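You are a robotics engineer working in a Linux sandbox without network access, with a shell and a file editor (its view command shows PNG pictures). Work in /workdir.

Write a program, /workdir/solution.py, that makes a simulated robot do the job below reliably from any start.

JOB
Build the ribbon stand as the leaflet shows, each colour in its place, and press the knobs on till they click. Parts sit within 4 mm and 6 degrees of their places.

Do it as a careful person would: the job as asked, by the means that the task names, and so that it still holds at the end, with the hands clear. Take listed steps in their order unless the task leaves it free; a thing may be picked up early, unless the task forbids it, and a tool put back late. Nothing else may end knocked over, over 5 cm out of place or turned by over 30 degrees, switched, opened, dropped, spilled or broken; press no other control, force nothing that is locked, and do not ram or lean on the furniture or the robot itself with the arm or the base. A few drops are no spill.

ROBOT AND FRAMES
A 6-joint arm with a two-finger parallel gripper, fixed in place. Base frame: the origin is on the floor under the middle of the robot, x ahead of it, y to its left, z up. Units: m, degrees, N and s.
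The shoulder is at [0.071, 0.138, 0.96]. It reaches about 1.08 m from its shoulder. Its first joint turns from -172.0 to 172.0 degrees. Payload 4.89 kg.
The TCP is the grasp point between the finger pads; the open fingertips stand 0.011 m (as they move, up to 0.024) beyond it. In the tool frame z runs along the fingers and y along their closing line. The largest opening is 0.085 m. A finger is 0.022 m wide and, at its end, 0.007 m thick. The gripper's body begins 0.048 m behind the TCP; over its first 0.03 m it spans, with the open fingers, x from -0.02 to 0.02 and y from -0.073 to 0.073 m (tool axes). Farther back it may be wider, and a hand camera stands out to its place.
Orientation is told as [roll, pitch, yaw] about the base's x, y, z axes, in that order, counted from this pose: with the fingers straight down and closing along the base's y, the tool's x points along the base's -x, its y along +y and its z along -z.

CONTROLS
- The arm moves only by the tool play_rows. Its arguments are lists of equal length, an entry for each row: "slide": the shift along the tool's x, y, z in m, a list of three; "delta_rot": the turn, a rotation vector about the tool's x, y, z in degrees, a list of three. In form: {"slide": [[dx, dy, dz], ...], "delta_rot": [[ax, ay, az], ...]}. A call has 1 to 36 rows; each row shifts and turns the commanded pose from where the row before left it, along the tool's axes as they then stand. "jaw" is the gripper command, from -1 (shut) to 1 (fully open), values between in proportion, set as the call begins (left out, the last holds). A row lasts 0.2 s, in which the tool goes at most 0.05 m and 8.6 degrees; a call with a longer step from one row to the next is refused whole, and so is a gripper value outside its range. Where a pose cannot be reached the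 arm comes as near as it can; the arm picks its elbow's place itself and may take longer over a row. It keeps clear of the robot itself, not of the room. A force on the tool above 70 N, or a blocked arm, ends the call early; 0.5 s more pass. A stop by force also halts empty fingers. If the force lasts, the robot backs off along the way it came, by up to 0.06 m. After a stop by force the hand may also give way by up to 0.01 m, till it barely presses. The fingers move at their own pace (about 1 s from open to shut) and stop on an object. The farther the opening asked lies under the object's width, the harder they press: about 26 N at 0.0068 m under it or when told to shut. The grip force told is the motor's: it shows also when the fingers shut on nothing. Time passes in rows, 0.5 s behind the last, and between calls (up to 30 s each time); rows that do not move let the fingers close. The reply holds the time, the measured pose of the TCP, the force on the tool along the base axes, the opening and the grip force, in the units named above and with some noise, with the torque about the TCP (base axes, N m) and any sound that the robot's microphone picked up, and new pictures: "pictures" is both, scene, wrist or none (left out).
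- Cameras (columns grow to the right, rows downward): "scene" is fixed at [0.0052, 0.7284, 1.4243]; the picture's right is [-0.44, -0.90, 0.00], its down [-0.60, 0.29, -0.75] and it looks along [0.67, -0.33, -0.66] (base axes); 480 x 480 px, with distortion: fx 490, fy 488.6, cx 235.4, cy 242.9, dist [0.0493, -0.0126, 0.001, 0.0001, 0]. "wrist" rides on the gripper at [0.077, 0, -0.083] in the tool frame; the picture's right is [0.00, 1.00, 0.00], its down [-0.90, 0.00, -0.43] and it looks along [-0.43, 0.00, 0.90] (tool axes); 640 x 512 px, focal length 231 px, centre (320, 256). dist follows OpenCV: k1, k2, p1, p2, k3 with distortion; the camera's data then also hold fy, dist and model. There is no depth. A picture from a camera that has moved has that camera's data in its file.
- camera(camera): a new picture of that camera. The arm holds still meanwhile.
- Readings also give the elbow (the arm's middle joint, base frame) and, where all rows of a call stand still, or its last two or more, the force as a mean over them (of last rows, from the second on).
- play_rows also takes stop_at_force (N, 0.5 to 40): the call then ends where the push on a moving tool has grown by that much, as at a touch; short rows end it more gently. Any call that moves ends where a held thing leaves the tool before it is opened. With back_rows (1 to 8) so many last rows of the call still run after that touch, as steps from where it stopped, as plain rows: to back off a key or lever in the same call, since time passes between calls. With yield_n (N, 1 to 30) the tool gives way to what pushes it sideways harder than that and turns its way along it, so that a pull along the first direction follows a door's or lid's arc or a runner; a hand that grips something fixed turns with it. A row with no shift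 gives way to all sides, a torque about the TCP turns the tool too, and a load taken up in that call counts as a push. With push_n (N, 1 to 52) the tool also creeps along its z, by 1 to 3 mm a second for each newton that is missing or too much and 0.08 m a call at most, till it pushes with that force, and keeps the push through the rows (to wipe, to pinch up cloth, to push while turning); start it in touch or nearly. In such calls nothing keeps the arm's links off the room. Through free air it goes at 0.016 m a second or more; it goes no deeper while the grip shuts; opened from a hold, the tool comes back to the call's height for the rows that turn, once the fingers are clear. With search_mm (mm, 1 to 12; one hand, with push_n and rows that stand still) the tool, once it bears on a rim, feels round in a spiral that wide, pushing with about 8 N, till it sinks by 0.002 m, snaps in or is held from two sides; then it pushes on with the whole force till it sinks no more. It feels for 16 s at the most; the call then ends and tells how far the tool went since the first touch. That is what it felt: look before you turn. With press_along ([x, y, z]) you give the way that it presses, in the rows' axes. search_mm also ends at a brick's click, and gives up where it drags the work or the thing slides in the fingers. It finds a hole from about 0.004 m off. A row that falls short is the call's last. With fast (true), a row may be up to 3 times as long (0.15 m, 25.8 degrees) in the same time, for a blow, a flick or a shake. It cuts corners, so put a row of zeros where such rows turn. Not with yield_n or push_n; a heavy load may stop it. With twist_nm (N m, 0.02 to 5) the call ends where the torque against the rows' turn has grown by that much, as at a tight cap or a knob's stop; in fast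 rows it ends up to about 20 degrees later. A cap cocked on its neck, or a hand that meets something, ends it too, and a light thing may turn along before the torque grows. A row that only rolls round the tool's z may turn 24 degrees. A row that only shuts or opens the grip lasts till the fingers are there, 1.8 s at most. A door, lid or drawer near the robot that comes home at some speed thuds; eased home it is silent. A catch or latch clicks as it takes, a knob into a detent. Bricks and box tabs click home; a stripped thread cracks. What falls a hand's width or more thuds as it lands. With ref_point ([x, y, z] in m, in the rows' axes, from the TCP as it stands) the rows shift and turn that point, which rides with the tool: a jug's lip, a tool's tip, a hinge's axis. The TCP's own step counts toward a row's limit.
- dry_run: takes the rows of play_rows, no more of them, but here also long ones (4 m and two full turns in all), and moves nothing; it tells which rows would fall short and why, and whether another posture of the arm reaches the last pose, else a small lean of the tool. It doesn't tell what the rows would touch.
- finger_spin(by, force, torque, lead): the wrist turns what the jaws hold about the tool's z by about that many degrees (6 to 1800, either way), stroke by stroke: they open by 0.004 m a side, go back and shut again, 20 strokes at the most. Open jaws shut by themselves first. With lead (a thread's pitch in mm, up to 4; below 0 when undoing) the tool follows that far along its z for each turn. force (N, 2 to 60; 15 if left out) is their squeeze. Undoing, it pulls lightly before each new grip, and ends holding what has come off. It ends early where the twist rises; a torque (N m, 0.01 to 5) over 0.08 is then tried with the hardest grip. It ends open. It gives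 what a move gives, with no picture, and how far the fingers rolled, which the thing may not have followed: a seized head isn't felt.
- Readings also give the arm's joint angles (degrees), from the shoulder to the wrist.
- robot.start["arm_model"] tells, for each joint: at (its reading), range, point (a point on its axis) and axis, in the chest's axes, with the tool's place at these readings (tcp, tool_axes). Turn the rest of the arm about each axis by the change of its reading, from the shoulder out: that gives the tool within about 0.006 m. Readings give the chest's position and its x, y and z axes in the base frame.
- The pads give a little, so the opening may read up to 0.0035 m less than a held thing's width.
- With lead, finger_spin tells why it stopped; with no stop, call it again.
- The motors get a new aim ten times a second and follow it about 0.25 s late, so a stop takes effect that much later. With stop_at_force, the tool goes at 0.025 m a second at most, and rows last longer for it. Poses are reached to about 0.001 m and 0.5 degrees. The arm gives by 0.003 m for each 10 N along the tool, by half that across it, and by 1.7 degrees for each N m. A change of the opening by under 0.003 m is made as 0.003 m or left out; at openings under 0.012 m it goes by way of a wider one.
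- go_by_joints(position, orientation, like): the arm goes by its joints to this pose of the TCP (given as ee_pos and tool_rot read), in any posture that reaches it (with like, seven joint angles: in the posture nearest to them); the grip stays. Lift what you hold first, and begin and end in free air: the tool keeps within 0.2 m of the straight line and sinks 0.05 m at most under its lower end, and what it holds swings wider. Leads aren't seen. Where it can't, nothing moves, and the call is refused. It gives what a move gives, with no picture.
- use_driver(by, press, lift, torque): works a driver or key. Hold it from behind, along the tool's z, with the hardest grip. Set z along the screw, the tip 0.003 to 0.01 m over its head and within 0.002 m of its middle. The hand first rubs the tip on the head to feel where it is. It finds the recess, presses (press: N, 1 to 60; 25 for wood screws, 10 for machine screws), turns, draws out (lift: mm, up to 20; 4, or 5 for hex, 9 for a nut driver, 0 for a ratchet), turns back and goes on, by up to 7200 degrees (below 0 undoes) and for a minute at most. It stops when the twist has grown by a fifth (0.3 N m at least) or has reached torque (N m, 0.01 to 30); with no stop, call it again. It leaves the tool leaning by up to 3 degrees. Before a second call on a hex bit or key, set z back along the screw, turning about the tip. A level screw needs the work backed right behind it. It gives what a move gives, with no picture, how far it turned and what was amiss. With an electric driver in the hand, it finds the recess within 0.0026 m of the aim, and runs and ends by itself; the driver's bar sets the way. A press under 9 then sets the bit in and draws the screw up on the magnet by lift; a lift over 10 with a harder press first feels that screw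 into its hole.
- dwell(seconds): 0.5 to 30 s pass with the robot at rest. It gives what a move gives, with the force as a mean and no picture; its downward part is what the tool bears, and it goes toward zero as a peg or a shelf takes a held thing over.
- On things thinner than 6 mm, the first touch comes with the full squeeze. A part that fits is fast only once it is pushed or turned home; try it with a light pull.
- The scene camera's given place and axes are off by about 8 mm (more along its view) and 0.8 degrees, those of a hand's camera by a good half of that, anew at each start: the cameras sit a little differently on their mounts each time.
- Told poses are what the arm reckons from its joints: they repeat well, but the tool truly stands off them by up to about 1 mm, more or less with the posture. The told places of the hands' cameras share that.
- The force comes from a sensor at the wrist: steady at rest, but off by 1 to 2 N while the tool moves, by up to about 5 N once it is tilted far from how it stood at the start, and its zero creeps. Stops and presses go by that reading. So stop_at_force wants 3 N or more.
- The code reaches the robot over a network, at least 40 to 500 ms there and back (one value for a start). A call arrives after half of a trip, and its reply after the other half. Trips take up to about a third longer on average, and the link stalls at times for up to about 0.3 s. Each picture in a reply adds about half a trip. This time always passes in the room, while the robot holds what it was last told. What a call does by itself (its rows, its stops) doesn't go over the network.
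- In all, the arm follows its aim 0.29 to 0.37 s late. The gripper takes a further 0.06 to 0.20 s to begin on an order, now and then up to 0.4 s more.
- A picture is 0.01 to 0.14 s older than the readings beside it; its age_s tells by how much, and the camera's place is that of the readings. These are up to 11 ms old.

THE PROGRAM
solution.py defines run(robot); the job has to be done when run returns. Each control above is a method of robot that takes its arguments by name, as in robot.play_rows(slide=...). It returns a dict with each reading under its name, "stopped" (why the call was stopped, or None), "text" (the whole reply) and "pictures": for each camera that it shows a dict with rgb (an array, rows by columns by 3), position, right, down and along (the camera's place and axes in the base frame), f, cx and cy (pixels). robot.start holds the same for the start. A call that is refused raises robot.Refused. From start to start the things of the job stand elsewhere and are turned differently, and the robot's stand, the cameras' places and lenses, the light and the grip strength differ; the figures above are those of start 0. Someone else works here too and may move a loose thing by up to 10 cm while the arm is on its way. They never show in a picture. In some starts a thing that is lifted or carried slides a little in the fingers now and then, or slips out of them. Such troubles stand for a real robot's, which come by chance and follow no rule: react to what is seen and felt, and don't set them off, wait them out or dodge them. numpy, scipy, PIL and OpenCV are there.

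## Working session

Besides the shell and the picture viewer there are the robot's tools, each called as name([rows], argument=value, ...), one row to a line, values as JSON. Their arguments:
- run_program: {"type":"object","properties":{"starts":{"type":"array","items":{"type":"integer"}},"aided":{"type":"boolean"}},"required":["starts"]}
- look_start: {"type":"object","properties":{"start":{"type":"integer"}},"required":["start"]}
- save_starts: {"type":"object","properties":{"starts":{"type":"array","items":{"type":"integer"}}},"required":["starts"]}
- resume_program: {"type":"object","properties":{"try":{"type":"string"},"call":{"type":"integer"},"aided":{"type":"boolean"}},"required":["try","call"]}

Start 0 reads:
t: 0.0
ee_pos: [0.5523, 0.0954, 0.9992]
tool_rot: [0.0, -0.1, 0.0]
wrist_force: [0.0, 0.0, 0.0]
moment: [0.0, 0.0, 0.0]
gripper_width: 0.0851
finger_force: 0.1
joint angles: [-4.5, 2.4, 0.0, 109.0, 111.5, 90.0, -4.6]
elbow: [0.0789, 0.0061, 1.3848]
chest position: [0.0001, -0.0001, 0.96]
chest axes: [[1.0, 0.0004, 0.0], [-0.0004, 1.0, 0.0], [0.0, 0.0, 1.0]]
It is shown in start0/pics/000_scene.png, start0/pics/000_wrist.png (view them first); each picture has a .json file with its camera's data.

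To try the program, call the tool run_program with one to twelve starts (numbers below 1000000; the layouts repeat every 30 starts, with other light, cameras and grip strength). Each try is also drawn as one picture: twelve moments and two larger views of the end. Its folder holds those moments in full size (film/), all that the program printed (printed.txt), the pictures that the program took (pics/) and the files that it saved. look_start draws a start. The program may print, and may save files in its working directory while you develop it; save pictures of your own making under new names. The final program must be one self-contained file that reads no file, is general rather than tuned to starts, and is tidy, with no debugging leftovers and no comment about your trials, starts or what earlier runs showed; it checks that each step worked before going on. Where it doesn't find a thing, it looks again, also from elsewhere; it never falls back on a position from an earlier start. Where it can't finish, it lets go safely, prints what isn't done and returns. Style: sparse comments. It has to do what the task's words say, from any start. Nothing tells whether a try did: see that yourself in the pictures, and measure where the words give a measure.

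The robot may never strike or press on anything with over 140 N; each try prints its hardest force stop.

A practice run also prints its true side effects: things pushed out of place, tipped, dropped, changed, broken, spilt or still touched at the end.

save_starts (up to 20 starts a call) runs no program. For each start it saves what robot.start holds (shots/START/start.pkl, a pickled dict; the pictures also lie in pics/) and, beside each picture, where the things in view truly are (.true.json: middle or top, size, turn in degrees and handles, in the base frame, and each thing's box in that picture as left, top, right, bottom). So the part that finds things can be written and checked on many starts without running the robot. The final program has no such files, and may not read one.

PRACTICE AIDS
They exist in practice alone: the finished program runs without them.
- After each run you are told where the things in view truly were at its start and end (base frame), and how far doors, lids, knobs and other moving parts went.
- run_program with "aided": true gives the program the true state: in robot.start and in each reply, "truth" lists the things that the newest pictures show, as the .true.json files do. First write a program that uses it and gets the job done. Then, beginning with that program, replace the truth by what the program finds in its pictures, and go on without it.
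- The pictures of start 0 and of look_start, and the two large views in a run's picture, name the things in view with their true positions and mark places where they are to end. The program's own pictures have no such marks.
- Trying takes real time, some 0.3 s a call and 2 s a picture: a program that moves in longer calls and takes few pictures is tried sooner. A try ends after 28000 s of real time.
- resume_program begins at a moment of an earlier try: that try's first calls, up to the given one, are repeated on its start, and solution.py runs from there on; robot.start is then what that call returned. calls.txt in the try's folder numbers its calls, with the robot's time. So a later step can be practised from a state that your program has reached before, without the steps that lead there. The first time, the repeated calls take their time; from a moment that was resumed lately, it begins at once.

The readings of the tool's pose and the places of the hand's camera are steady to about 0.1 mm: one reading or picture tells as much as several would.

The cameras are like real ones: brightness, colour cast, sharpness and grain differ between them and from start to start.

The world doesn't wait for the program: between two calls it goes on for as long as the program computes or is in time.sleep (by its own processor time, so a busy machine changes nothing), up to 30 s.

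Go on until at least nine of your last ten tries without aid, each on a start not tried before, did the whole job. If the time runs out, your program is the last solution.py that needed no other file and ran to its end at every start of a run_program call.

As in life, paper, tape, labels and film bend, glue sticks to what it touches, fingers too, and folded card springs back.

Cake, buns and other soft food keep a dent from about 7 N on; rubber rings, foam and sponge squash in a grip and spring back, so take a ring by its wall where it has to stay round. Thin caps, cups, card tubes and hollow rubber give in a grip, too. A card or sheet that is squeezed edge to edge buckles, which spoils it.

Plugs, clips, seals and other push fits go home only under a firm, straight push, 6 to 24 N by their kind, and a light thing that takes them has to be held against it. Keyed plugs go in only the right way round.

View /workdir/start0/pics/000_scene.png

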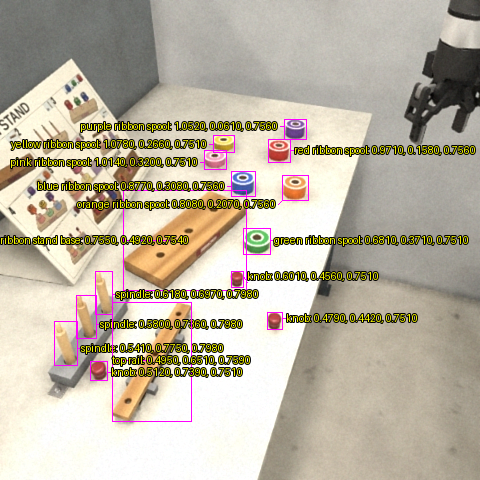

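View /workdir/start0/pics/000_wrist.png

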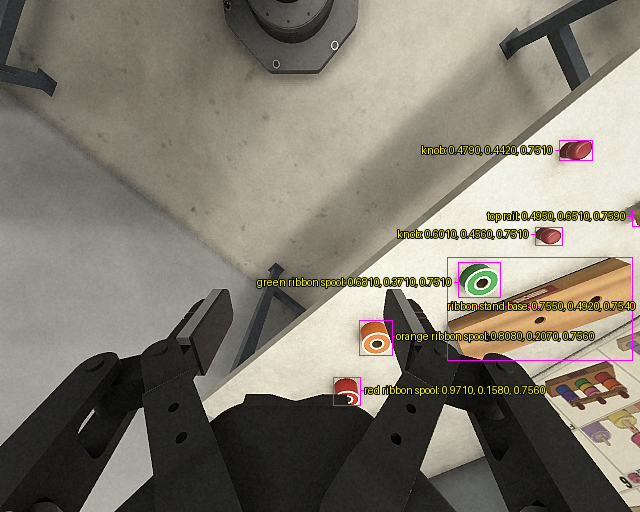

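```bash
cd /workdir; ls -laR . | head -50; cat start0/pics/*.json; nproc; free -g; python3 -V; pip list 2>/dev/null
```

```text
.:
total 16
drwxr-xr-x  4 agent agent 4096 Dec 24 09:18 .
drwxr-xr-x 22 root  root  4096 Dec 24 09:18 ..
drwxr-xr-x  2 agent agent 4096 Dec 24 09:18 pics
drwxr-xr-x  3 agent agent 4096 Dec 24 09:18 start0

./pics:
total 8
drwxr-xr-x 2 agent agent 4096 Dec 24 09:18 .
drwxr-xr-x 4 agent agent 4096 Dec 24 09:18 ..

./start0:
total 12
drwxr-xr-x 3 agent agent 4096 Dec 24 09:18 .
drwxr-xr-x 4 agent agent 4096 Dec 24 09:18 ..
drwxr-xr-x 2 agent agent 4096 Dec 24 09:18 pics

./start0/pics:
total 912
drwxr-xr-x 2 agent agent   4096 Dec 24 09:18 .
drwxr-xr-x 3 agent agent   4096 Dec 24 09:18 ..
-rw-r--r-- 1 agent agent    276 Jan  1  1970 000_scene.json
-rw-r--r-- 1 agent agent 381471 Jan  1  1970 000_scene.png
-rw-r--r-- 1 agent agent    190 Jan  1  1970 000_wrist.json
-rw-r--r-- 1 agent agent 532385 Jan  1  1970 000_wrist.png
{"position": [0.0052, 0.7284, 1.4243], "right": [-0.4365, -0.8997, 0.0], "down": [-0.5954, 0.2888, -0.7497], "along": [0.6746, -0.3272, -0.6617], "f": 490.0, "cx": 235.4, "cy": 242.9, "fy": 488.6, "dist": [0.0493, -0.0126, 0.001, 0.0001, 0], "model": "radial", "age_s": 0.097}{"position": [0.4755, 0.0948, 1.0823], "right": [0.0, 1.0, 0.0005], "down": [0.903, -0.0003, 0.4295], "along": [0.4295, 0.0004, -0.903], "f": 230.9, "cx": 320.0, "cy": 256.0, "age_s": 0.045}2
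               total        used        free      shared  buff/cache   available
Mem:               3           0           3           0           0           3
Swap:              0           0           0
Python 3.13.15
```

save_starts(starts=[0,1,2,3,4,5,6,7,8,9,10,11,12,13,14,15,16,17,18,19])

```text
shots/0: start.pkl, pics/000_scene.true.json, pics/000_wrist.true.json
shots/1: start.pkl, pics/000_scene.true.json, pics/000_wrist.true.json
shots/2: start.pkl, pics/000_scene.true.json, pics/000_wrist.true.json
shots/3: start.pkl, pics/000_scene.true.json, pics/000_wrist.true.json
shots/4: start.pkl, pics/000_scene.true.json, pics/000_wrist.true.json
shots/5: start.pkl, pics/000_scene.true.json, pics/000_wrist.true.json
shots/6: start.pkl, pics/000_scene.true.json, pics/000_wrist.true.json
shots/7: start.pkl, pics/000_scene.true.json, pics/000_wrist.true.json
shots/8: start.pkl, pics/000_scene.true.json, pics/000_wrist.true.json
shots/9: start.pkl, pics/000_scene.true.json, pics/000_wrist.true.json
shots/10: start.pkl, pics/000_scene.true.json, pics/000_wrist.true.json
shots/11: start.pkl, pics/000_scene.true.json, pics/000_wrist.true.json
shots/12: start.pkl, pics/000_scene.true.json, pics/000_wrist.true.json
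shots/13: start.pkl, pics/000_scene.true.json, pics/000_wrist.true.json
shots/14: start.pkl, pics/000_scene.true.json, pics/000_wrist.true.json
shots/15: start.pkl, pics/000_scene.true.json, pics/000_wrist.true.json
shots/16: start.pkl, pics/000_scene.true.json, pics/000_wrist.true.json
shots/17: start.pkl, pics/000_scene.true.json, pics/000_wrist.true.json
shots/18: start.pkl, pics/000_scene.true.json, pics/000_wrist.true.json
shots/19: start.pkl, pics/000_scene.true.json, pics/000_wrist.true.json
```

```bash
cd /workdir; ls -R shots | head -30; cat shots/0/pics/*true.json; python3 -c "
import cv2, numpy, scipy, PIL; print(cv2.__version__, numpy.__version__, scipy.__version__, PIL.__version__)
import pickle
d=pickle.load(open('shots/0/start.pkl','rb'))
for k,v in d.items():
    if k!='pictures': print(k, v)
for k,v in d['pictures'].items():
    print(k,{a:b for a,b in v.items() if a!='rgb'})
"; python3 -c "import matplotlib" ; python3 -c "import torch"; python3 -c "import sklearn"; which gcc g++ cc
```

```text
shots:
0
1
10
11
12
13
14
15
16
17
18
19
2
3
4
5
6
7
8
9

shots/0:
pics
start.pkl

shots/0/pics:
000_scene.json
000_scene.png
000_scene.true.json
{"time_s": 0.0, "things": [{"name": "ribbon stand base", "centre": [0.755, 0.492, 0.754], "size": [0.28, 0.1, 0.028], "yaw": -60.0, "tilt": 0, "foot_top_z": [0.74, 0.768], "box": [123, 190, 246, 290]}, {"name": "spindle", "centre": [0.541, 0.775, 0.798], "size": [0.016, 0.016, 0.116], "yaw": -45.0, "tilt": 0, "foot_top_z": [0.74, 0.856], "box": [54, 321, 77, 365]}, {"name": "spindle", "centre": [0.58, 0.736, 0.798], "size": [0.016, 0.016, 0.116], "yaw": -45.0, "tilt": 0, "foot_top_z": [0.74, 0.856], "box": [76, 295, 96, 338]}, {"name": "spindle", "centre": [0.618, 0.697, 0.798], "size": [0.016, 0.016, 0.116], "yaw": -45.0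, "tilt": 0, "foot_top_z": [0.74, 0.856], "box": [95, 271, 112, 314]}, {"name": "red ribbon spool", "centre": [0.971, 0.158, 0.756], "size": [0.056, 0.056, 0.033], "yaw": 58.0, "tilt": 0, "foot_top_z": [0.74, 0.773], "box": [268, 139, 290, 162]}, {"name": "orange ribbon spool", "centre": [0.808, 0.207, 0.756], "size": [0.056, 0.056, 0.033], "yaw": 124.0, "tilt": 0, "foot_top_z": [0.74, 0.773], "box": [282, 175, 308, 200]}, {"name": "green ribbon spool", "centre": [0.681, 0.371, 0.751], "size": [0.056, 0.056, 0.022], "yaw": 146.0, "tilt": 0, "foot_top_z": [0.74, 0.762], "box": [243, 228, 270, 254]}, {"name": "yellow ribbon spool", "centre": [1.078, 0.266, 0.751], "size": [0.056, 0.056, 0.022], "yaw": 131.0, "tilt": 0, "foot_top_z": [0.74, 0.762], "box": [213, 135, 234, 152]}, {"name": "pink ribbon spool", "centre": [1.014, 0.32, 0.751], "size": [0.056, 0.056, 0.022], "yaw": -145.0, "tilt": 0, "foot_top_z": [0.74, 0.762], "box": [204, 150, 226, 169]}, {"name": "blue ribbon spool", "centre": [0.877, 0.308, 0.756], "size": [0.056, 0.056, 0.033], "yaw": 11.0, "tilt": 0, "foot_top_z": [0.74, 0.773], "box": [231, 171, 255, 196]}, {"name": "purple ribbon spool", "centre": [1.052, 0.061, 0.756], "size": [0.056, 0.056, 0.033], "yaw": -76.0, "tilt": 0, "foot_top_z": [0.74, 0.773], "box": [284, 119, 306, 139]}, {"name": "top rail", "centre": [0.495, 0.651, 0.759], "size": [0.224, 0.026, 0.01], "yaw": -45.0, "tilt": 0, "foot_top_z": [0.754, 0.764], "box": [112, 302, 191, 421]}, {"name": "knob", "centre": [0.601, 0.456, 0.751], "size": [0.024, 0.024, 0.023], "yaw": -2.0, "tilt": 0, "foot_top_z": [0.74, 0.763], "box": [231, 271, 243, 287]}, {"name": "knob", "centre": [0.479, 0.442, 0.751], "size": [0.024, 0.024, 0.023], "yaw": -157.0, "tilt": 0, "foot_top_z": [0.74, 0.763], "box": [267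, 312, 282, 329]}, {"name": "knob", "centre": [0.512, 0.739, 0.751], "size": [0.024, 0.024, 0.023], "yaw": -107.0, "tilt": 0, "foot_top_z": [0.74, 0.763], "box": [90, 361, 107, 380]}]}{"time_s": 0.0, "things": [{"name": "ribbon stand base", "centre": [0.755, 0.492, 0.754], "size": [0.28, 0.1, 0.028], "yaw": -60.0, "tilt": 0, "foot_top_z": [0.74, 0.768], "box": [447, 257, 632, 360]}, {"name": "spindle", "centre": [0.541, 0.775, 0.798], "size": [0.016, 0.016, 0.116], "yaw": -45.0, "tilt": 0, "foot_top_z": [0.74, 0.856]}, {"name": "spindle", "centre": [0.58, 0.736, 0.798], "size": [0.016, 0.016, 0.116], "yaw": -45.0, "tilt": 0, "foot_top_z": [0.74, 0.856]}, {"name": "spindle", "centre": [0.618, 0.697, 0.798], "size": [0.016, 0.016, 0.116], "yaw": -45.0, "tilt": 0, "foot_top_z": [0.74, 0.856]}, {"name": "red ribbon spool", "centre": [0.971, 0.158, 0.756], "size": [0.056, 0.056, 0.033], "yaw": 58.0, "tilt": 0, "foot_top_z": [0.74, 0.773], "box": [333, 377, 360, 405]}, {"name": "orange ribbon spool", "centre": [0.808, 0.207, 0.756], "size": [0.056, 0.056, 0.033], "yaw": 124.0, "tilt": 0, "foot_top_z": [0.74, 0.773], "box": [359, 320, 392, 355]}, {"name": "green ribbon spool", "centre": [0.681, 0.371, 0.751], "size": [0.056, 0.056, 0.022], "yaw": 146.0, "tilt": 0, "foot_top_z": [0.74, 0.762], "box": [458, 262, 500, 297]}, {"name": "yellow ribbon spool", "centre": [1.078, 0.266, 0.751], "size": [0.056, 0.056, 0.022], "yaw": 131.0, "tilt": 0, "foot_top_z": [0.74, 0.762]}, {"name": "pink ribbon spool", "centre": [1.014, 0.32, 0.751], "size": [0.056, 0.056, 0.022], "yaw": -145.0, "tilt": 0, "foot_top_z": [0.74, 0.762]}, {"name": "blue ribbon spool", "centre": [0.877, 0.308, 0.756], "size": [0.056, 0.056, 0.033], "yaw": 11.0, "tilt": 0, "foot_top_z": [0.74, 0.773]}, {"name": "purple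 ribbon spool", "centre": [1.052, 0.061, 0.756], "size": [0.056, 0.056, 0.033], "yaw": -76.0, "tilt": 0, "foot_top_z": [0.74, 0.773]}, {"name": "top rail", "centre": [0.495, 0.651, 0.759], "size": [0.224, 0.026, 0.01], "yaw": -45.0, "tilt": 0, "foot_top_z": [0.754, 0.764], "box": [632, 209, 640, 226]}, {"name": "knob", "centre": [0.601, 0.456, 0.751], "size": [0.024, 0.024, 0.023], "yaw": -2.0, "tilt": 0, "foot_top_z": [0.74, 0.763], "box": [535, 227, 562, 245]}, {"name": "knob", "centre": [0.479, 0.442, 0.751], "size": [0.024, 0.024, 0.023], "yaw": -157.0, "tilt": 0, "foot_top_z": [0.74, 0.763], "box": [559, 140, 592, 160]}, {"name": "knob", "centre": [0.512, 0.739, 0.751], "size": [0.024, 0.024, 0.023], "yaw": -107.0, "tilt": 0, "foot_top_z": [0.74, 0.763]}]}4.12.0 2.3.5 1.16.1 12.3.0
stopped None
text t: 0.0
ee_pos: [0.5523, 0.0954, 0.9992]
tool_rot: [0.0, -0.1, 0.0]
wrist_force: [0.0, 0.0, 0.0]
moment: [0.0, 0.0, 0.0]
gripper_width: 0.0851
finger_force: 0.1
joint angles: [-4.5, 2.4, 0.0, 109.0, 111.5, 90.0, -4.6]
elbow: [0.0789, 0.0061, 1.3848]
chest position: [0.0001, -0.0001, 0.96]
chest axes: [[1.0, 0.0004, 0.0], [-0.0004, 1.0, 0.0], [0.0, 0.0, 1.0]]
t 0.0
ee_pos [0.5523, 0.0954, 0.9992]
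tool_rot [0.0, -0.1, 0.0]
wrist_force [0.0, 0.0, 0.0]
moment [0.0, 0.0, 0.0]
gripper_width 0.0851
finger_force 0.1
joint angles [-4.5, 2.4, 0.0, 109.0, 111.5, 90.0, -4.6]
elbow [0.0789, 0.0061, 1.3848]
chest position [0.0001, -0.0001, 0.96]
chest axes [[1.0, 0.0004, 0.0], [-0.0004, 1.0, 0.0], [0.0, 0.0, 1.0]]
arm_model {'at': [-4.54, 2.44, 0.0, 109.01, 111.53, 90.02, -4.55], 'range': [[-170.0, 170.0], [-95.0, 112.0], [0.0, 0.0], [2.0, 164.0], [-66.0, 273.0], [-170.0, 170.0], [-175.0, 175.0]], 'point': [[0.06, 0.0, 0.0], [0.0709, 0.1376, 0.0], [0.0709, 0.1376, 0.0], [0.0786, 0.0055, 0.4246], [0.4423, -0.0233, 0.2813], [0.4523, 0.1033, 0.2813], [0.5522, 0.0953, 0.1814]], 'axis': [[0.0, 0.0, 1.0], [0.0791, 0.9969, 0.0], [0.0, 0.0, 0.0], [0.0791, 0.9969, 0.0], [-0.0791, -0.9969, 0.0], [-0.9969, 0.0791, -0.0013], [0.0013, -0.0004, -1.0]], 'slides': [False, False, False, False, False, False, False], 'tcp': [0.5523, 0.0953, 0.0393], 'tool_axes': [[-1.0, -0.0003, -0.0013], [-0.0003, 1.0, -0.0004], [0.0013, -0.0004, -1.0]]}
scene {'position': array([0.0052, 0.7284, 1.4243]), 'right': array([-0.4365, -0.8997,  0.    ]), 'down': array([-0.5954,  0.2888, -0.7497]), 'along': array([ 0.6746, -0.3272, -0.6617]), 'f': 490.0, 'cx': 235.4, 'cy': 242.9, 'fy': 488.6, 'dist': array([ 0.0493, -0.0126,  0.001 ,  0.0001,  0.    ]), 'model': 'radial', 'age_s': 0.097}
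wrist {'position': array([0.4755, 0.0948, 1.0823]), 'right': array([0.e+00, 1.e+00, 5.e-04]), 'down': array([ 9.030e-01, -3.000e-04,  4.295e-01]), 'along': array([ 4.295e-01,  4.000e-04, -9.030e-01]), 'f': 230.9, 'cx': 320.0, 'cy': 256.0, 'age_s': 0.045}Traceback (most recent call last):
  File "<string>", line 1, in <module>
    import matplotlib
ModuleNotFoundError: No module named 'matplotlib'
Traceback (most recent call last):
  File "<string>", line 1, in <module>
    import torch
ModuleNotFoundError: No module named 'torch'
Traceback (most recent call last):
  File "<string>", line 1, in <module>
    import sklearn
ModuleNotFoundError: No module named 'sklearn'
which: no gcc in (/usr/local/sbin:/usr/local/bin:/usr/sbin:/usr/bin:/sbin:/bin)
which: no g++ in (/usr/local/sbin:/usr/local/bin:/usr/sbin:/usr/bin:/sbin:/bin)
which: no cc in (/usr/local/sbin:/usr/local/bin:/usr/sbin:/usr/bin:/sbin:/bin)
```

save_starts(starts=[20,21,22,23,24,25,26,27,28,29])

```text
shots/20: start.pkl, pics/000_scene.true.json, pics/000_wrist.true.json
shots/21: start.pkl, pics/000_scene.true.json, pics/000_wrist.true.json
shots/22: start.pkl, pics/000_scene.true.json, pics/000_wrist.true.json
shots/23: start.pkl, pics/000_scene.true.json, pics/000_wrist.true.json
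shots/24: start.pkl, pics/000_scene.true.json, pics/000_wrist.true.json
shots/25: start.pkl, pics/000_scene.true.json, pics/000_wrist.true.json
shots/26: start.pkl, pics/000_scene.true.json, pics/000_wrist.true.json
shots/27: start.pkl, pics/000_scene.true.json, pics/000_wrist.true.json
shots/28: start.pkl, pics/000_scene.true.json, pics/000_wrist.true.json
shots/29: start.pkl, pics/000_scene.true.json, pics/000_wrist.true.json
```

```bash
cd /workdir; mkdir -p v; cat > mont.py <<'E'
import cv2, numpy as np, sys
def mont(ims, cols, out, labels=None):
    h=max(i.shape[0] for i in ims); w=max(i.shape[1] for i in ims)
    rows=(len(ims)+cols-1)//cols
    M=np.zeros((rows*h,cols*w,3),np.uint8)
    for k,i in enumerate(ims):
        i=i.copy()
        if i.ndim==2: i=cv2.cvtColor(i,cv2.COLOR_GRAY2BGR)
        if labels: cv2.putText(i,str(labels[k]),(3,18),0,0.6,(255,0,255),2)
        M[k//cols*h:k//cols*h+i.shape[0],k%cols*w:k%cols*w+i.shape[1]]=i
    cv2.imwrite(out,M)
E
python3 -c "
from mont import *
for a in range(0,18,6):
    mont([cv2.imread(f'shots/{s}/pics/000_scene.png') for s in range(a,a+6)],3,f'v/m{a}.png',list(range(a,a+6)))
"
```

```text
(no output)
```

View /workdir/v/m0.png

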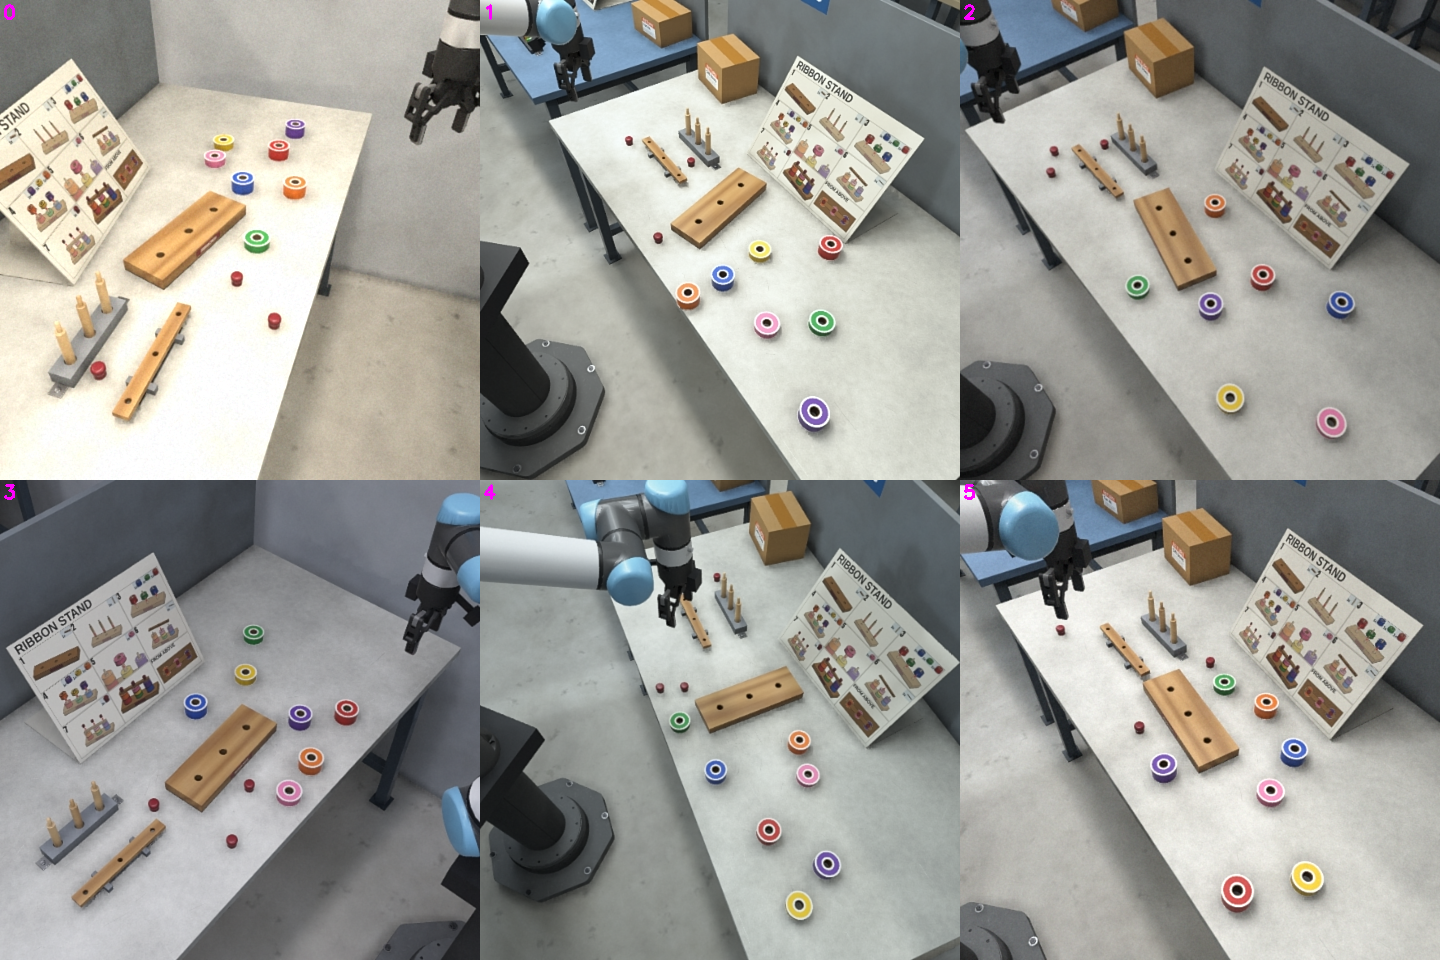

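View /workdir/v/m6.png

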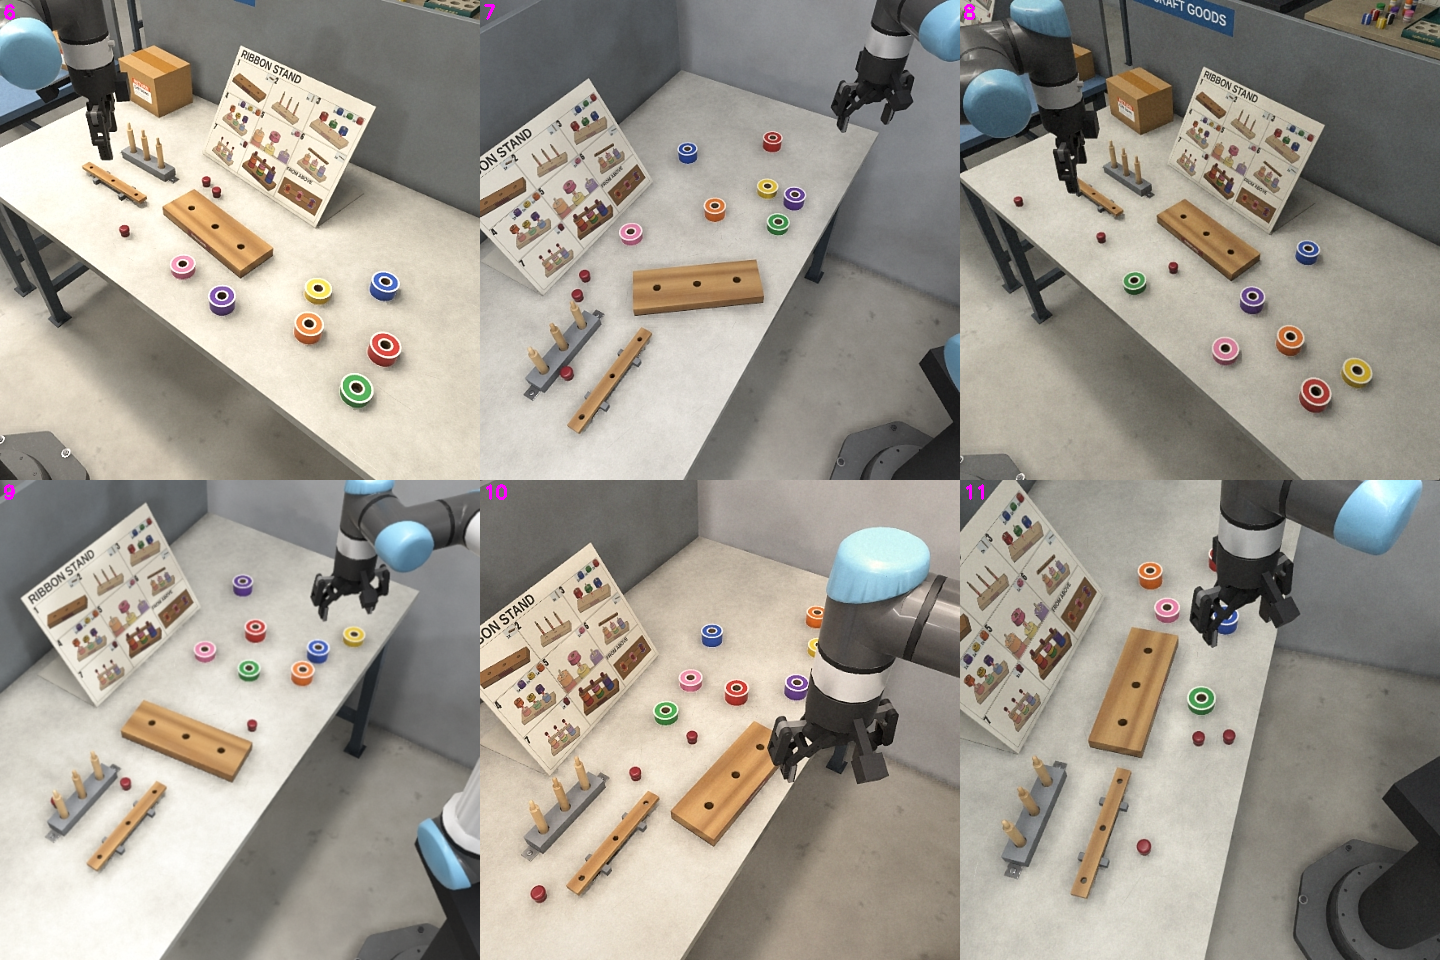

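```bash
cd /workdir; python3 -c "
import json,pickle,numpy as np
for s in range(30):
    d=pickle.load(open(f'shots/{s}/start.pkl','rb'))
    T=json.load(open(f'shots/{s}/pics/000_scene.true.json'))['things']
    b=[t for t in T if 'base' in t['name']][0]; r=[t for t in T if 'rail' in t['name']]
    sp=[t for t in T if 'spindle' in t['name']]
    dist=[np.hypot(t['centre'][0]-.06,t['centre'][1]) for t in T]
    print(s,len(T),'base',b['centre'],b['yaw'],'rail',r and (r[0]['centre'],r[0]['yaw']),'chest',d['chest position'][2],'ee',d['ee_pos'],d['tool_rot'],'r %.2f-%.2f'%(min(dist),max(dist)), round(d['pictures']['wrist']['f']), d['pictures']['wrist']['rgb'].shape, 'dist' in d['pictures']['wrist'])
S={}
for s in range(30):
    for t in json.load(open(f'shots/{s}/pics/000_scene.true.json'))['things']:
        S.setdefault(t['name'],set()).add((tuple(t['size']),tuple(t['foot_top_z']),t['tilt']))
for k in S: print(k,S[k])
"
python3 -c "
from mont import *
ims=[]
for s,b in [(6,(195,35,385,235)),(3,(0,65,210,290)),(10,(0,55,190,300)),(5,(265,40,470,265))]:
    i=cv2.imread(f'shots/{s}/pics/000_scene.png')[b[1]:b[3],b[0]:b[2]]
    ims.append(cv2.resize(i,None,fx=3.3,fy=3.3,interpolation=cv2.INTER_CUBIC))
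mont(ims,2,'v/a.png')
"
```

```text
0 15 base [0.755, 0.492, 0.754] -60.0 rail ([0.495, 0.651, 0.759], -45.0) chest 0.96 ee [0.5523, 0.0954, 0.9992] [0.0, -0.1, 0.0] r 0.61-1.05 231 (512, 640, 3) False
1 15 base [0.587, 0.396, 0.754] -119.0 rail ([0.389, 0.544, 0.759], -45.0) chest 0.96 ee [0.2094, 0.5015, 0.9967] [0.0, 0.0, 0.0] r 0.47-0.88 231 (512, 640, 3) False
2 15 base [0.624, 0.353, 0.754] -58.0 rail ([0.389, 0.544, 0.759], -45.0) chest 0.9599 ee [0.2844, 0.4225, 1.0754] [0.1, -0.1, -0.1] r 0.54-0.99 231 (512, 640, 3) False
3 15 base [0.681, 0.181, 0.754] -86.0 rail ([0.66, 0.51, 0.759], -90.0) chest 0.9602 ee [0.4393, -0.1525, 1.0256] [0.0, 0.0, 0.0] r 0.47-0.92 231 (512, 640, 3) False
4 15 base [0.611, 0.452, 0.754] -133.0 rail ([0.353, 0.651, 0.759], -45.0) chest 0.96 ee [0.4178, 0.4597, 1.0053] [0.0, 0.0, 0.0] r 0.50-0.90 231 (512, 640, 3) False
5 15 base [0.564, 0.527, 0.754] -50.0 rail ([0.353, 0.721, 0.759], -45.0) chest 0.96 ee [0.3292, 0.5521, 1.0271] [0.0, 0.0, 0.1] r 0.61-0.91 231 (512, 640, 3) False
6 15 base [0.641, 0.345, 0.754] -53.0 rail ([0.389, 0.545, 0.759], -45.0) chest 0.9599 ee [0.4516, 0.3099, 1.039] [0.0, 0.0, 0.1] r 0.52-0.93 231 (512, 640, 3) False
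7 15 base [0.443, 0.516, 0.754] 82.0 rail ([0.283, 0.721, 0.759], -45.0) chest 0.9601 ee [0.5419, 0.1442, 1.0521] [0.0, 0.0, 0.0] r 0.58-0.94 231 (512, 640, 3) False
8 15 base [0.733, 0.479, 0.754] -49.0 rail ([0.424, 0.651, 0.759], -45.0) chest 0.9601 ee [0.4788, 0.3523, 1.0592] [0.0, 0.0, 0.1] r 0.60-1.01 231 (512, 640, 3) False
9 15 base [0.507, 0.535, 0.754] 51.0 rail ([0.318, 0.686, 0.759], -45.0) chest 0.9599 ee [0.5258, 0.1948, 1.0546] [0.0, 0.0, 0.0] r 0.60-0.98 231 (512, 640, 3) False
10 15 base [0.474, 0.443, 0.754] -49.0 rail ([0.389, 0.686, 0.759], -45.0) chest 0.9599 ee [0.2492, 0.3954, 1.0748] [0.0, 0.0, 0.0] r 0.61-0.94 231 (512, 640, 3) False
11 14 base [0.582, 0.399, 0.754] -44.0 rail ([0.353, 0.58, 0.759], -45.0) chest 0.9601 ee [0.4154, 0.2966, 1.0394] [-0.1, 0.1, 0.0] r 0.45-0.81 231 (512, 640, 3) False
12 15 base [0.644, 0.538, 0.754] 129.0 rail ([0.353, 0.721, 0.759], -45.0) chest 0.96 ee [0.3012, 0.3816, 1.0707] [0.0, 0.0, 0.1] r 0.61-0.92 231 (512, 640, 3) False
13 14 base [0.581, 0.498, 0.754] -44.0 rail ([0.353, 0.721, 0.759], -45.0) chest 0.96 ee [0.5105, 0.3262, 0.9845] [0.0, 0.1, 0.0] r 0.59-0.96 231 (512, 640, 3) False
14 15 base [0.59, 0.559, 0.754] 170.0 rail ([0.354, 0.721, 0.759], -45.0) chest 0.96 ee [0.4695, 0.2823, 1.0346] [0.0, 0.0, 0.0] r 0.63-0.96 231 (512, 640, 3) False
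15 15 base [0.661, 0.517, 0.754] 43.0 rail ([0.424, 0.651, 0.759], -45.0) chest 0.9599 ee [0.3223, 0.3666, 0.9882] [0.1, -0.1, 0.1] r 0.60-1.03 231 (512, 640, 3) False
16 15 base [0.331, 0.478, 0.754] -49.0 rail ([0.354, 0.651, 0.759], -45.0) chest 0.9599 ee [0.5225, 0.1875, 0.9864] [0.0, 0.0, 0.0] r 0.55-0.87 231 (512, 640, 3) False
17 15 base [0.626, 0.402, 0.754] -37.0 rail ([0.389, 0.615, 0.759], -45.0) chest 0.9599 ee [0.1052, 0.5664, 1.057] [0.0, 0.0, 0.1] r 0.57-0.94 231 (512, 640, 3) False
18 15 base [0.58, 0.483, 0.754] 31.0 rail ([0.389, 0.615, 0.759], -45.0) chest 0.96 ee [0.0839, 0.6109, 1.0828] [0.0, 0.0, 0.0] r 0.50-0.88 231 (512, 640, 3) False
19 15 base [0.67, 0.494, 0.754] -40.0 rail ([0.459, 0.686, 0.759], -45.0) chest 0.96 ee [0.609, 0.0147, 0.99] [0.0, 0.0, 0.1] r 0.65-0.93 231 (512, 640, 3) False
20 15 base [0.537, 0.457, 0.754] 3.0 rail ([0.354, 0.721, 0.759], -45.0) chest 0.9599 ee [0.1921, 0.4314, 1.0374] [0.0, 0.1, 0.0] r 0.62-0.99 231 (512, 640, 3) False
21 15 base [0.703, 0.432, 0.754] 132.0 rail ([0.459, 0.686, 0.759], -45.0) chest 0.96 ee [0.5386, 0.1544, 1.0425] [0.1, 0.0, 0.1] r 0.63-1.02 231 (512, 640, 3) False
22 15 base [0.467, 0.493, 0.754] 87.0 rail ([0.283, 0.721, 0.759], -45.0) chest 0.96 ee [0.5602, 0.1878, 1.0205] [0.0, 0.0, -0.1] r 0.63-0.89 231 (512, 640, 3) False
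23 15 base [0.571, 0.505, 0.754] -45.0 rail ([0.318, 0.686, 0.759], -45.0) chest 0.96 ee [0.1543, 0.4339, 1.0062] [0.0, 0.0, 0.0] r 0.50-0.96 231 (512, 640, 3) False
24 15 base [0.678, 0.466, 0.754] 145.0 rail ([0.389, 0.615, 0.759], -45.0) chest 0.96 ee [0.5554, 0.0011, 0.9994] [-0.2, -0.1, 0.1] r 0.62-0.92 231 (512, 640, 3) False
25 15 base [0.457, 0.487, 0.754] -45.0 rail ([0.247, 0.686, 0.759], -45.0) chest 0.9601 ee [0.2713, 0.5642, 1.0785] [0.0, 0.0, 0.0] r 0.51-0.84 231 (512, 640, 3) False
26 15 base [0.471, 0.448, 0.754] -128.0 rail ([0.283, 0.651, 0.759], -45.0) chest 0.9601 ee [0.0982, 0.5929, 1.0566] [0.0, 0.0, 0.0] r 0.55-0.82 231 (512, 640, 3) False
27 15 base [0.63, 0.332, 0.754] 25.0 rail ([0.389, 0.615, 0.759], -45.0) chest 0.96 ee [0.5389, 0.1547, 1.0163] [0.2, 0.0, 0.1] r 0.61-0.90 231 (512, 640, 3) False
28 15 base [0.511, 0.418, 0.754] -122.0 rail ([0.389, 0.615, 0.759], -45.0) chest 0.9601 ee [0.2374, 0.5249, 1.0881] [0.0, 0.0, 0.0] r 0.56-0.89 231 (512, 640, 3) False
29 15 base [0.594, 0.488, 0.754] -130.0 rail ([0.318, 0.686, 0.759], -45.0) chest 0.9601 ee [0.6106, 0.033, 1.0863] [0.0, -0.1, 0.0] r 0.51-0.89 231 (512, 640, 3) False
ribbon stand base {((0.28, 0.1, 0.028), (0.74, 0.768), 0)}
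spindle {((0.016, 0.016, 0.116), (0.74, 0.856), 0)}
red ribbon spool {((0.056, 0.056, 0.033), (0.74, 0.773), 0)}
orange ribbon spool {((0.056, 0.056, 0.033), (0.74, 0.773), 0)}
green ribbon spool {((0.056, 0.056, 0.022), (0.74, 0.762), 0)}
yellow ribbon spool {((0.056, 0.056, 0.022), (0.74, 0.762), 0)}
pink ribbon spool {((0.056, 0.056, 0.022), (0.74, 0.762), 0)}
blue ribbon spool {((0.056, 0.056, 0.033), (0.74, 0.773), 0)}
purple ribbon spool {((0.056, 0.056, 0.033), (0.74, 0.773), 0)}
top rail {((0.224, 0.026, 0.01), (0.754, 0.764), 0)}
knob {((0.024, 0.024, 0.023), (0.74, 0.763), 0)}
```

View /workdir/v/a.png

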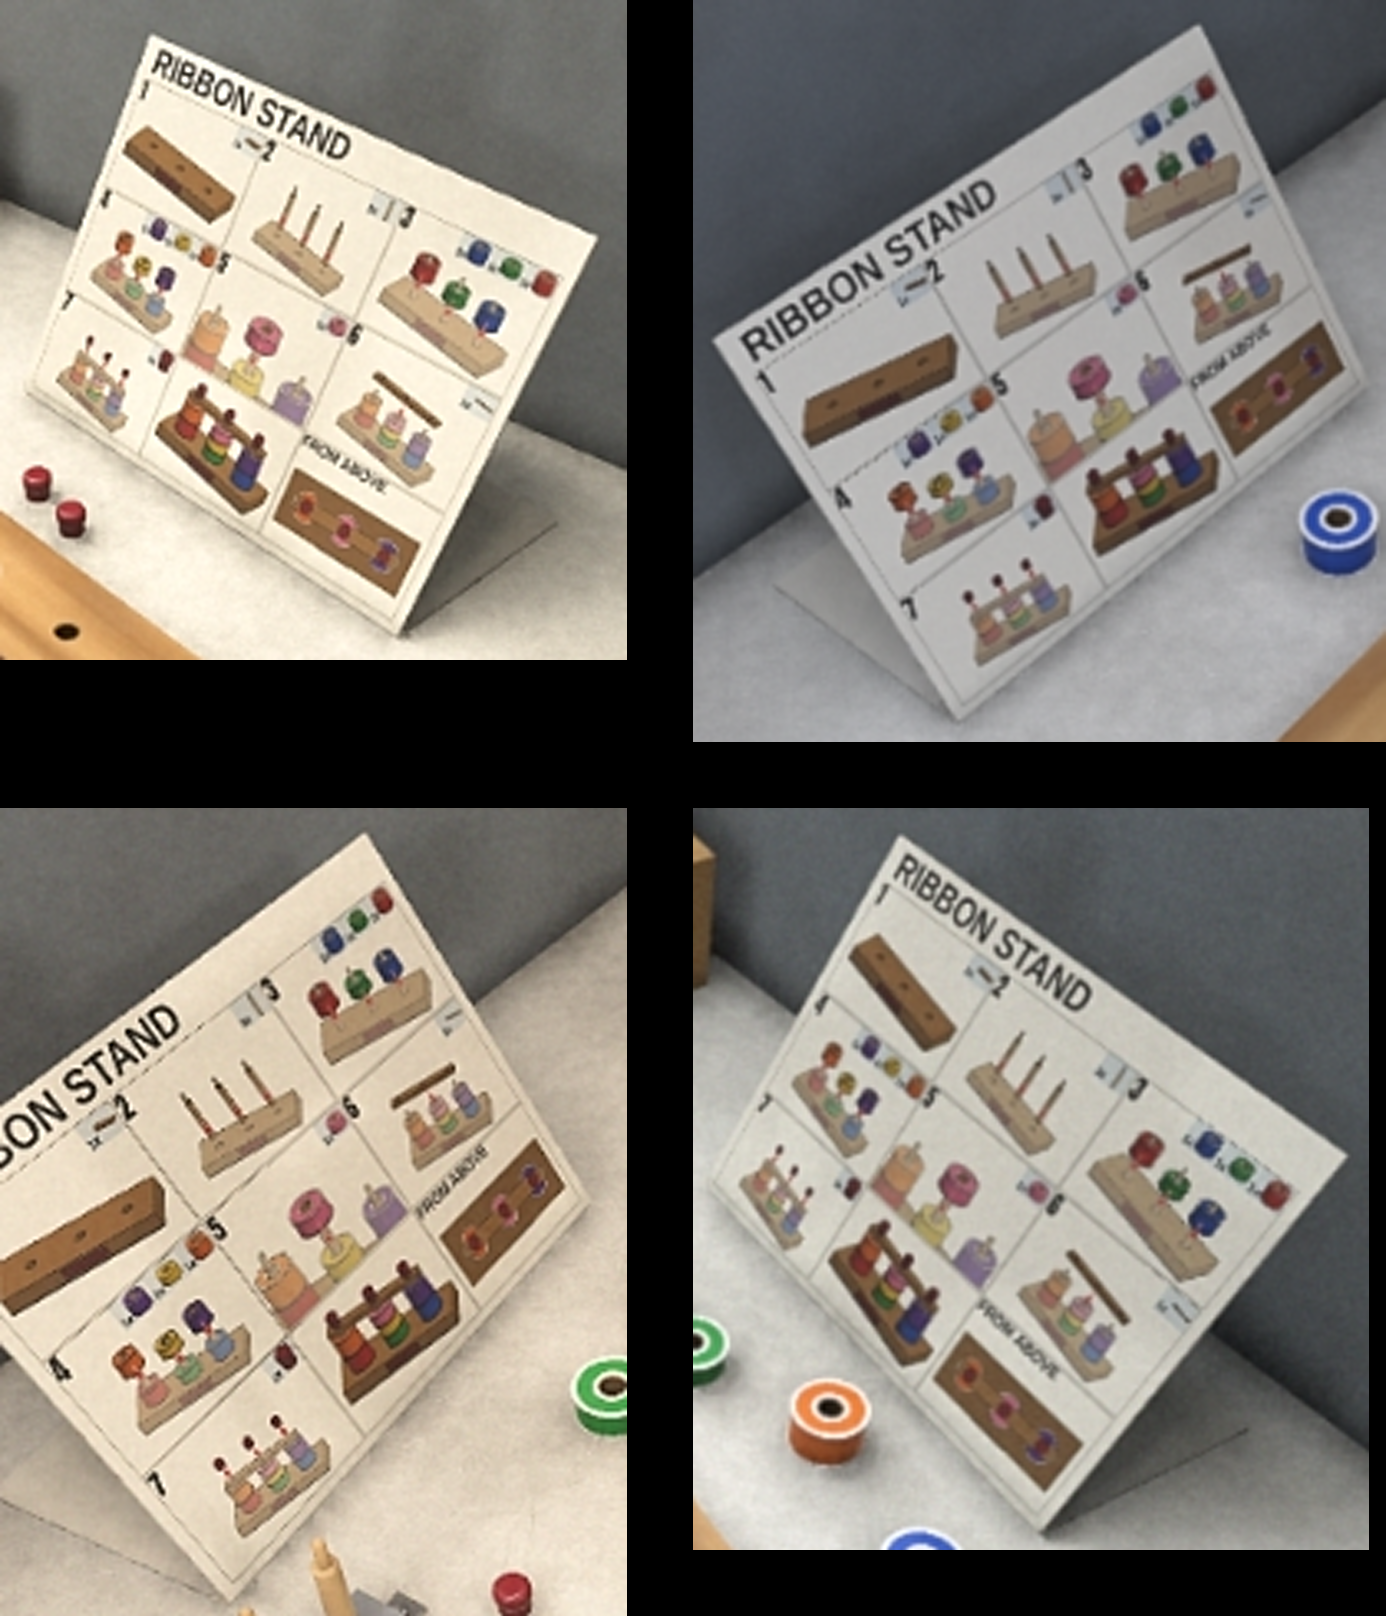

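```bash
cd /workdir; python3 -c "
from mont import *
mont([cv2.resize(cv2.imread(f'shots/{s}/pics/000_scene.png'),None,fx=.8,fy=.8,interpolation=cv2.INTER_AREA) for s in range(12,30)],5,f'v/a.png',list(range(12,30)))
"
cat > solution.py <<'E'
import numpy as np, pickle, os
from scipy.spatial.transform import Rotation as Rot
R0=np.diag([-1.,1,-1])
def pose(r): return np.array(r['ee_pos']), Rot.from_euler('xyz',r['tool_rot'],degrees=True).as_matrix()@R0
def ori(yaw,lean=0): return Rot.from_euler('ZY',[yaw,-lean],degrees=True).as_matrix()@R0
class B:
    def __init__(s,robot):
        s.r=robot; s.last=robot.start; s.log=[]
    def go(s,p,R,**kw):
        p0,Ra=pose(s.last); p=np.array(p,float)
        rv=Rot.from_matrix(Ra.T@R).as_rotvec(degrees=True)
        n=int(max(np.linalg.norm(p-p0)/.04,np.linalg.norm(rv)/8))+1
        sl=[];Rc=Ra
        for i in range(n):
            sl.append((Rc.T@(p-p0)/n).tolist()); Rc=Rc@Rot.from_rotvec(rv/n,degrees=True).as_matrix()
        s.last=s.r.play_rows(slide=sl+[[0,0,0]]*2,delta_rot=[(rv/n).tolist()]*n+[[0,0,0]]*2,**kw)
        q,Rq=pose(s.last)
        print('go',p.round(3),'err',((q-p)*1000).round(1),Rot.from_matrix(Rq@R.T).as_rotvec(degrees=True).round(2),s.last['stopped'],s.last['t'])
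        s.log.append(s.last)
        return s.last
def run(robot):
    print(os.getcwd())
    b=B(robot)
    T=robot.start['truth']
    print(T[0])
    get=lambda n:[np.array(t['centre']) for t in T if n in t['name']]
    base=get('base')[0]; rail=get('rail')[0]
    u=np.array([1,1,0])/2**.5; v=np.array([1,-1,0])/2**.5
    Z=np.array([0,0,1.])
    W=dict(pictures='wrist')
    b.go(base+Z*.25-u*.05,ori(45),**W)
    print(b.last['text'])
    L=rail+v*.30+u*.15
    b.go(L+Z*.25,ori(45,10),pictures='both')
    b.go(L+Z*.29+u*.06,ori(45,20),pictures='both')
    b.go(base+Z*.25-u*.05,ori(45))
    b.go(base+Z*.08,ori(45),**W)
    b.go(base+Z*.06-u*.05,ori(45),**W)
    b.go(base+Z*.2,ori(45))
    sp=get('spindle')[1]
    b.go(sp+Z*.15,ori(45),**W)
    b.go(sp+Z*.09,ori(45),**W)
    b.go(sp+Z*.02,ori(45),pictures='both')
    b.go(sp+Z*.15,ori(45))
    b.go(rail+Z*.15,ori(45),**W)
    b.go(rail+Z*.06,ori(45),**W)
    b.go(rail+Z*.15,ori(45))
    k=min(get('knob'),key=np.linalg.norm)
    b.go(k+Z*.1,ori(45),**W)
    b.go(k+Z*.02,ori(45),pictures='both')
    b.go(k+Z*.1,ori(45))
    k=get('purple')[0]
    b.go(k+Z*.1,ori(45),**W)
    b.go(k+Z*.01,ori(45),**W)
    b.go(k+Z*.1,ori(45))
    for j in (.5,0,-.5,-1):
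        b.go(k+Z*.2,ori(135),jaw=j,pictures='both')
    print(b.last['text'])
    pickle.dump(b.log,open('log.pkl','wb'))
E
```

```text
(no output)
```

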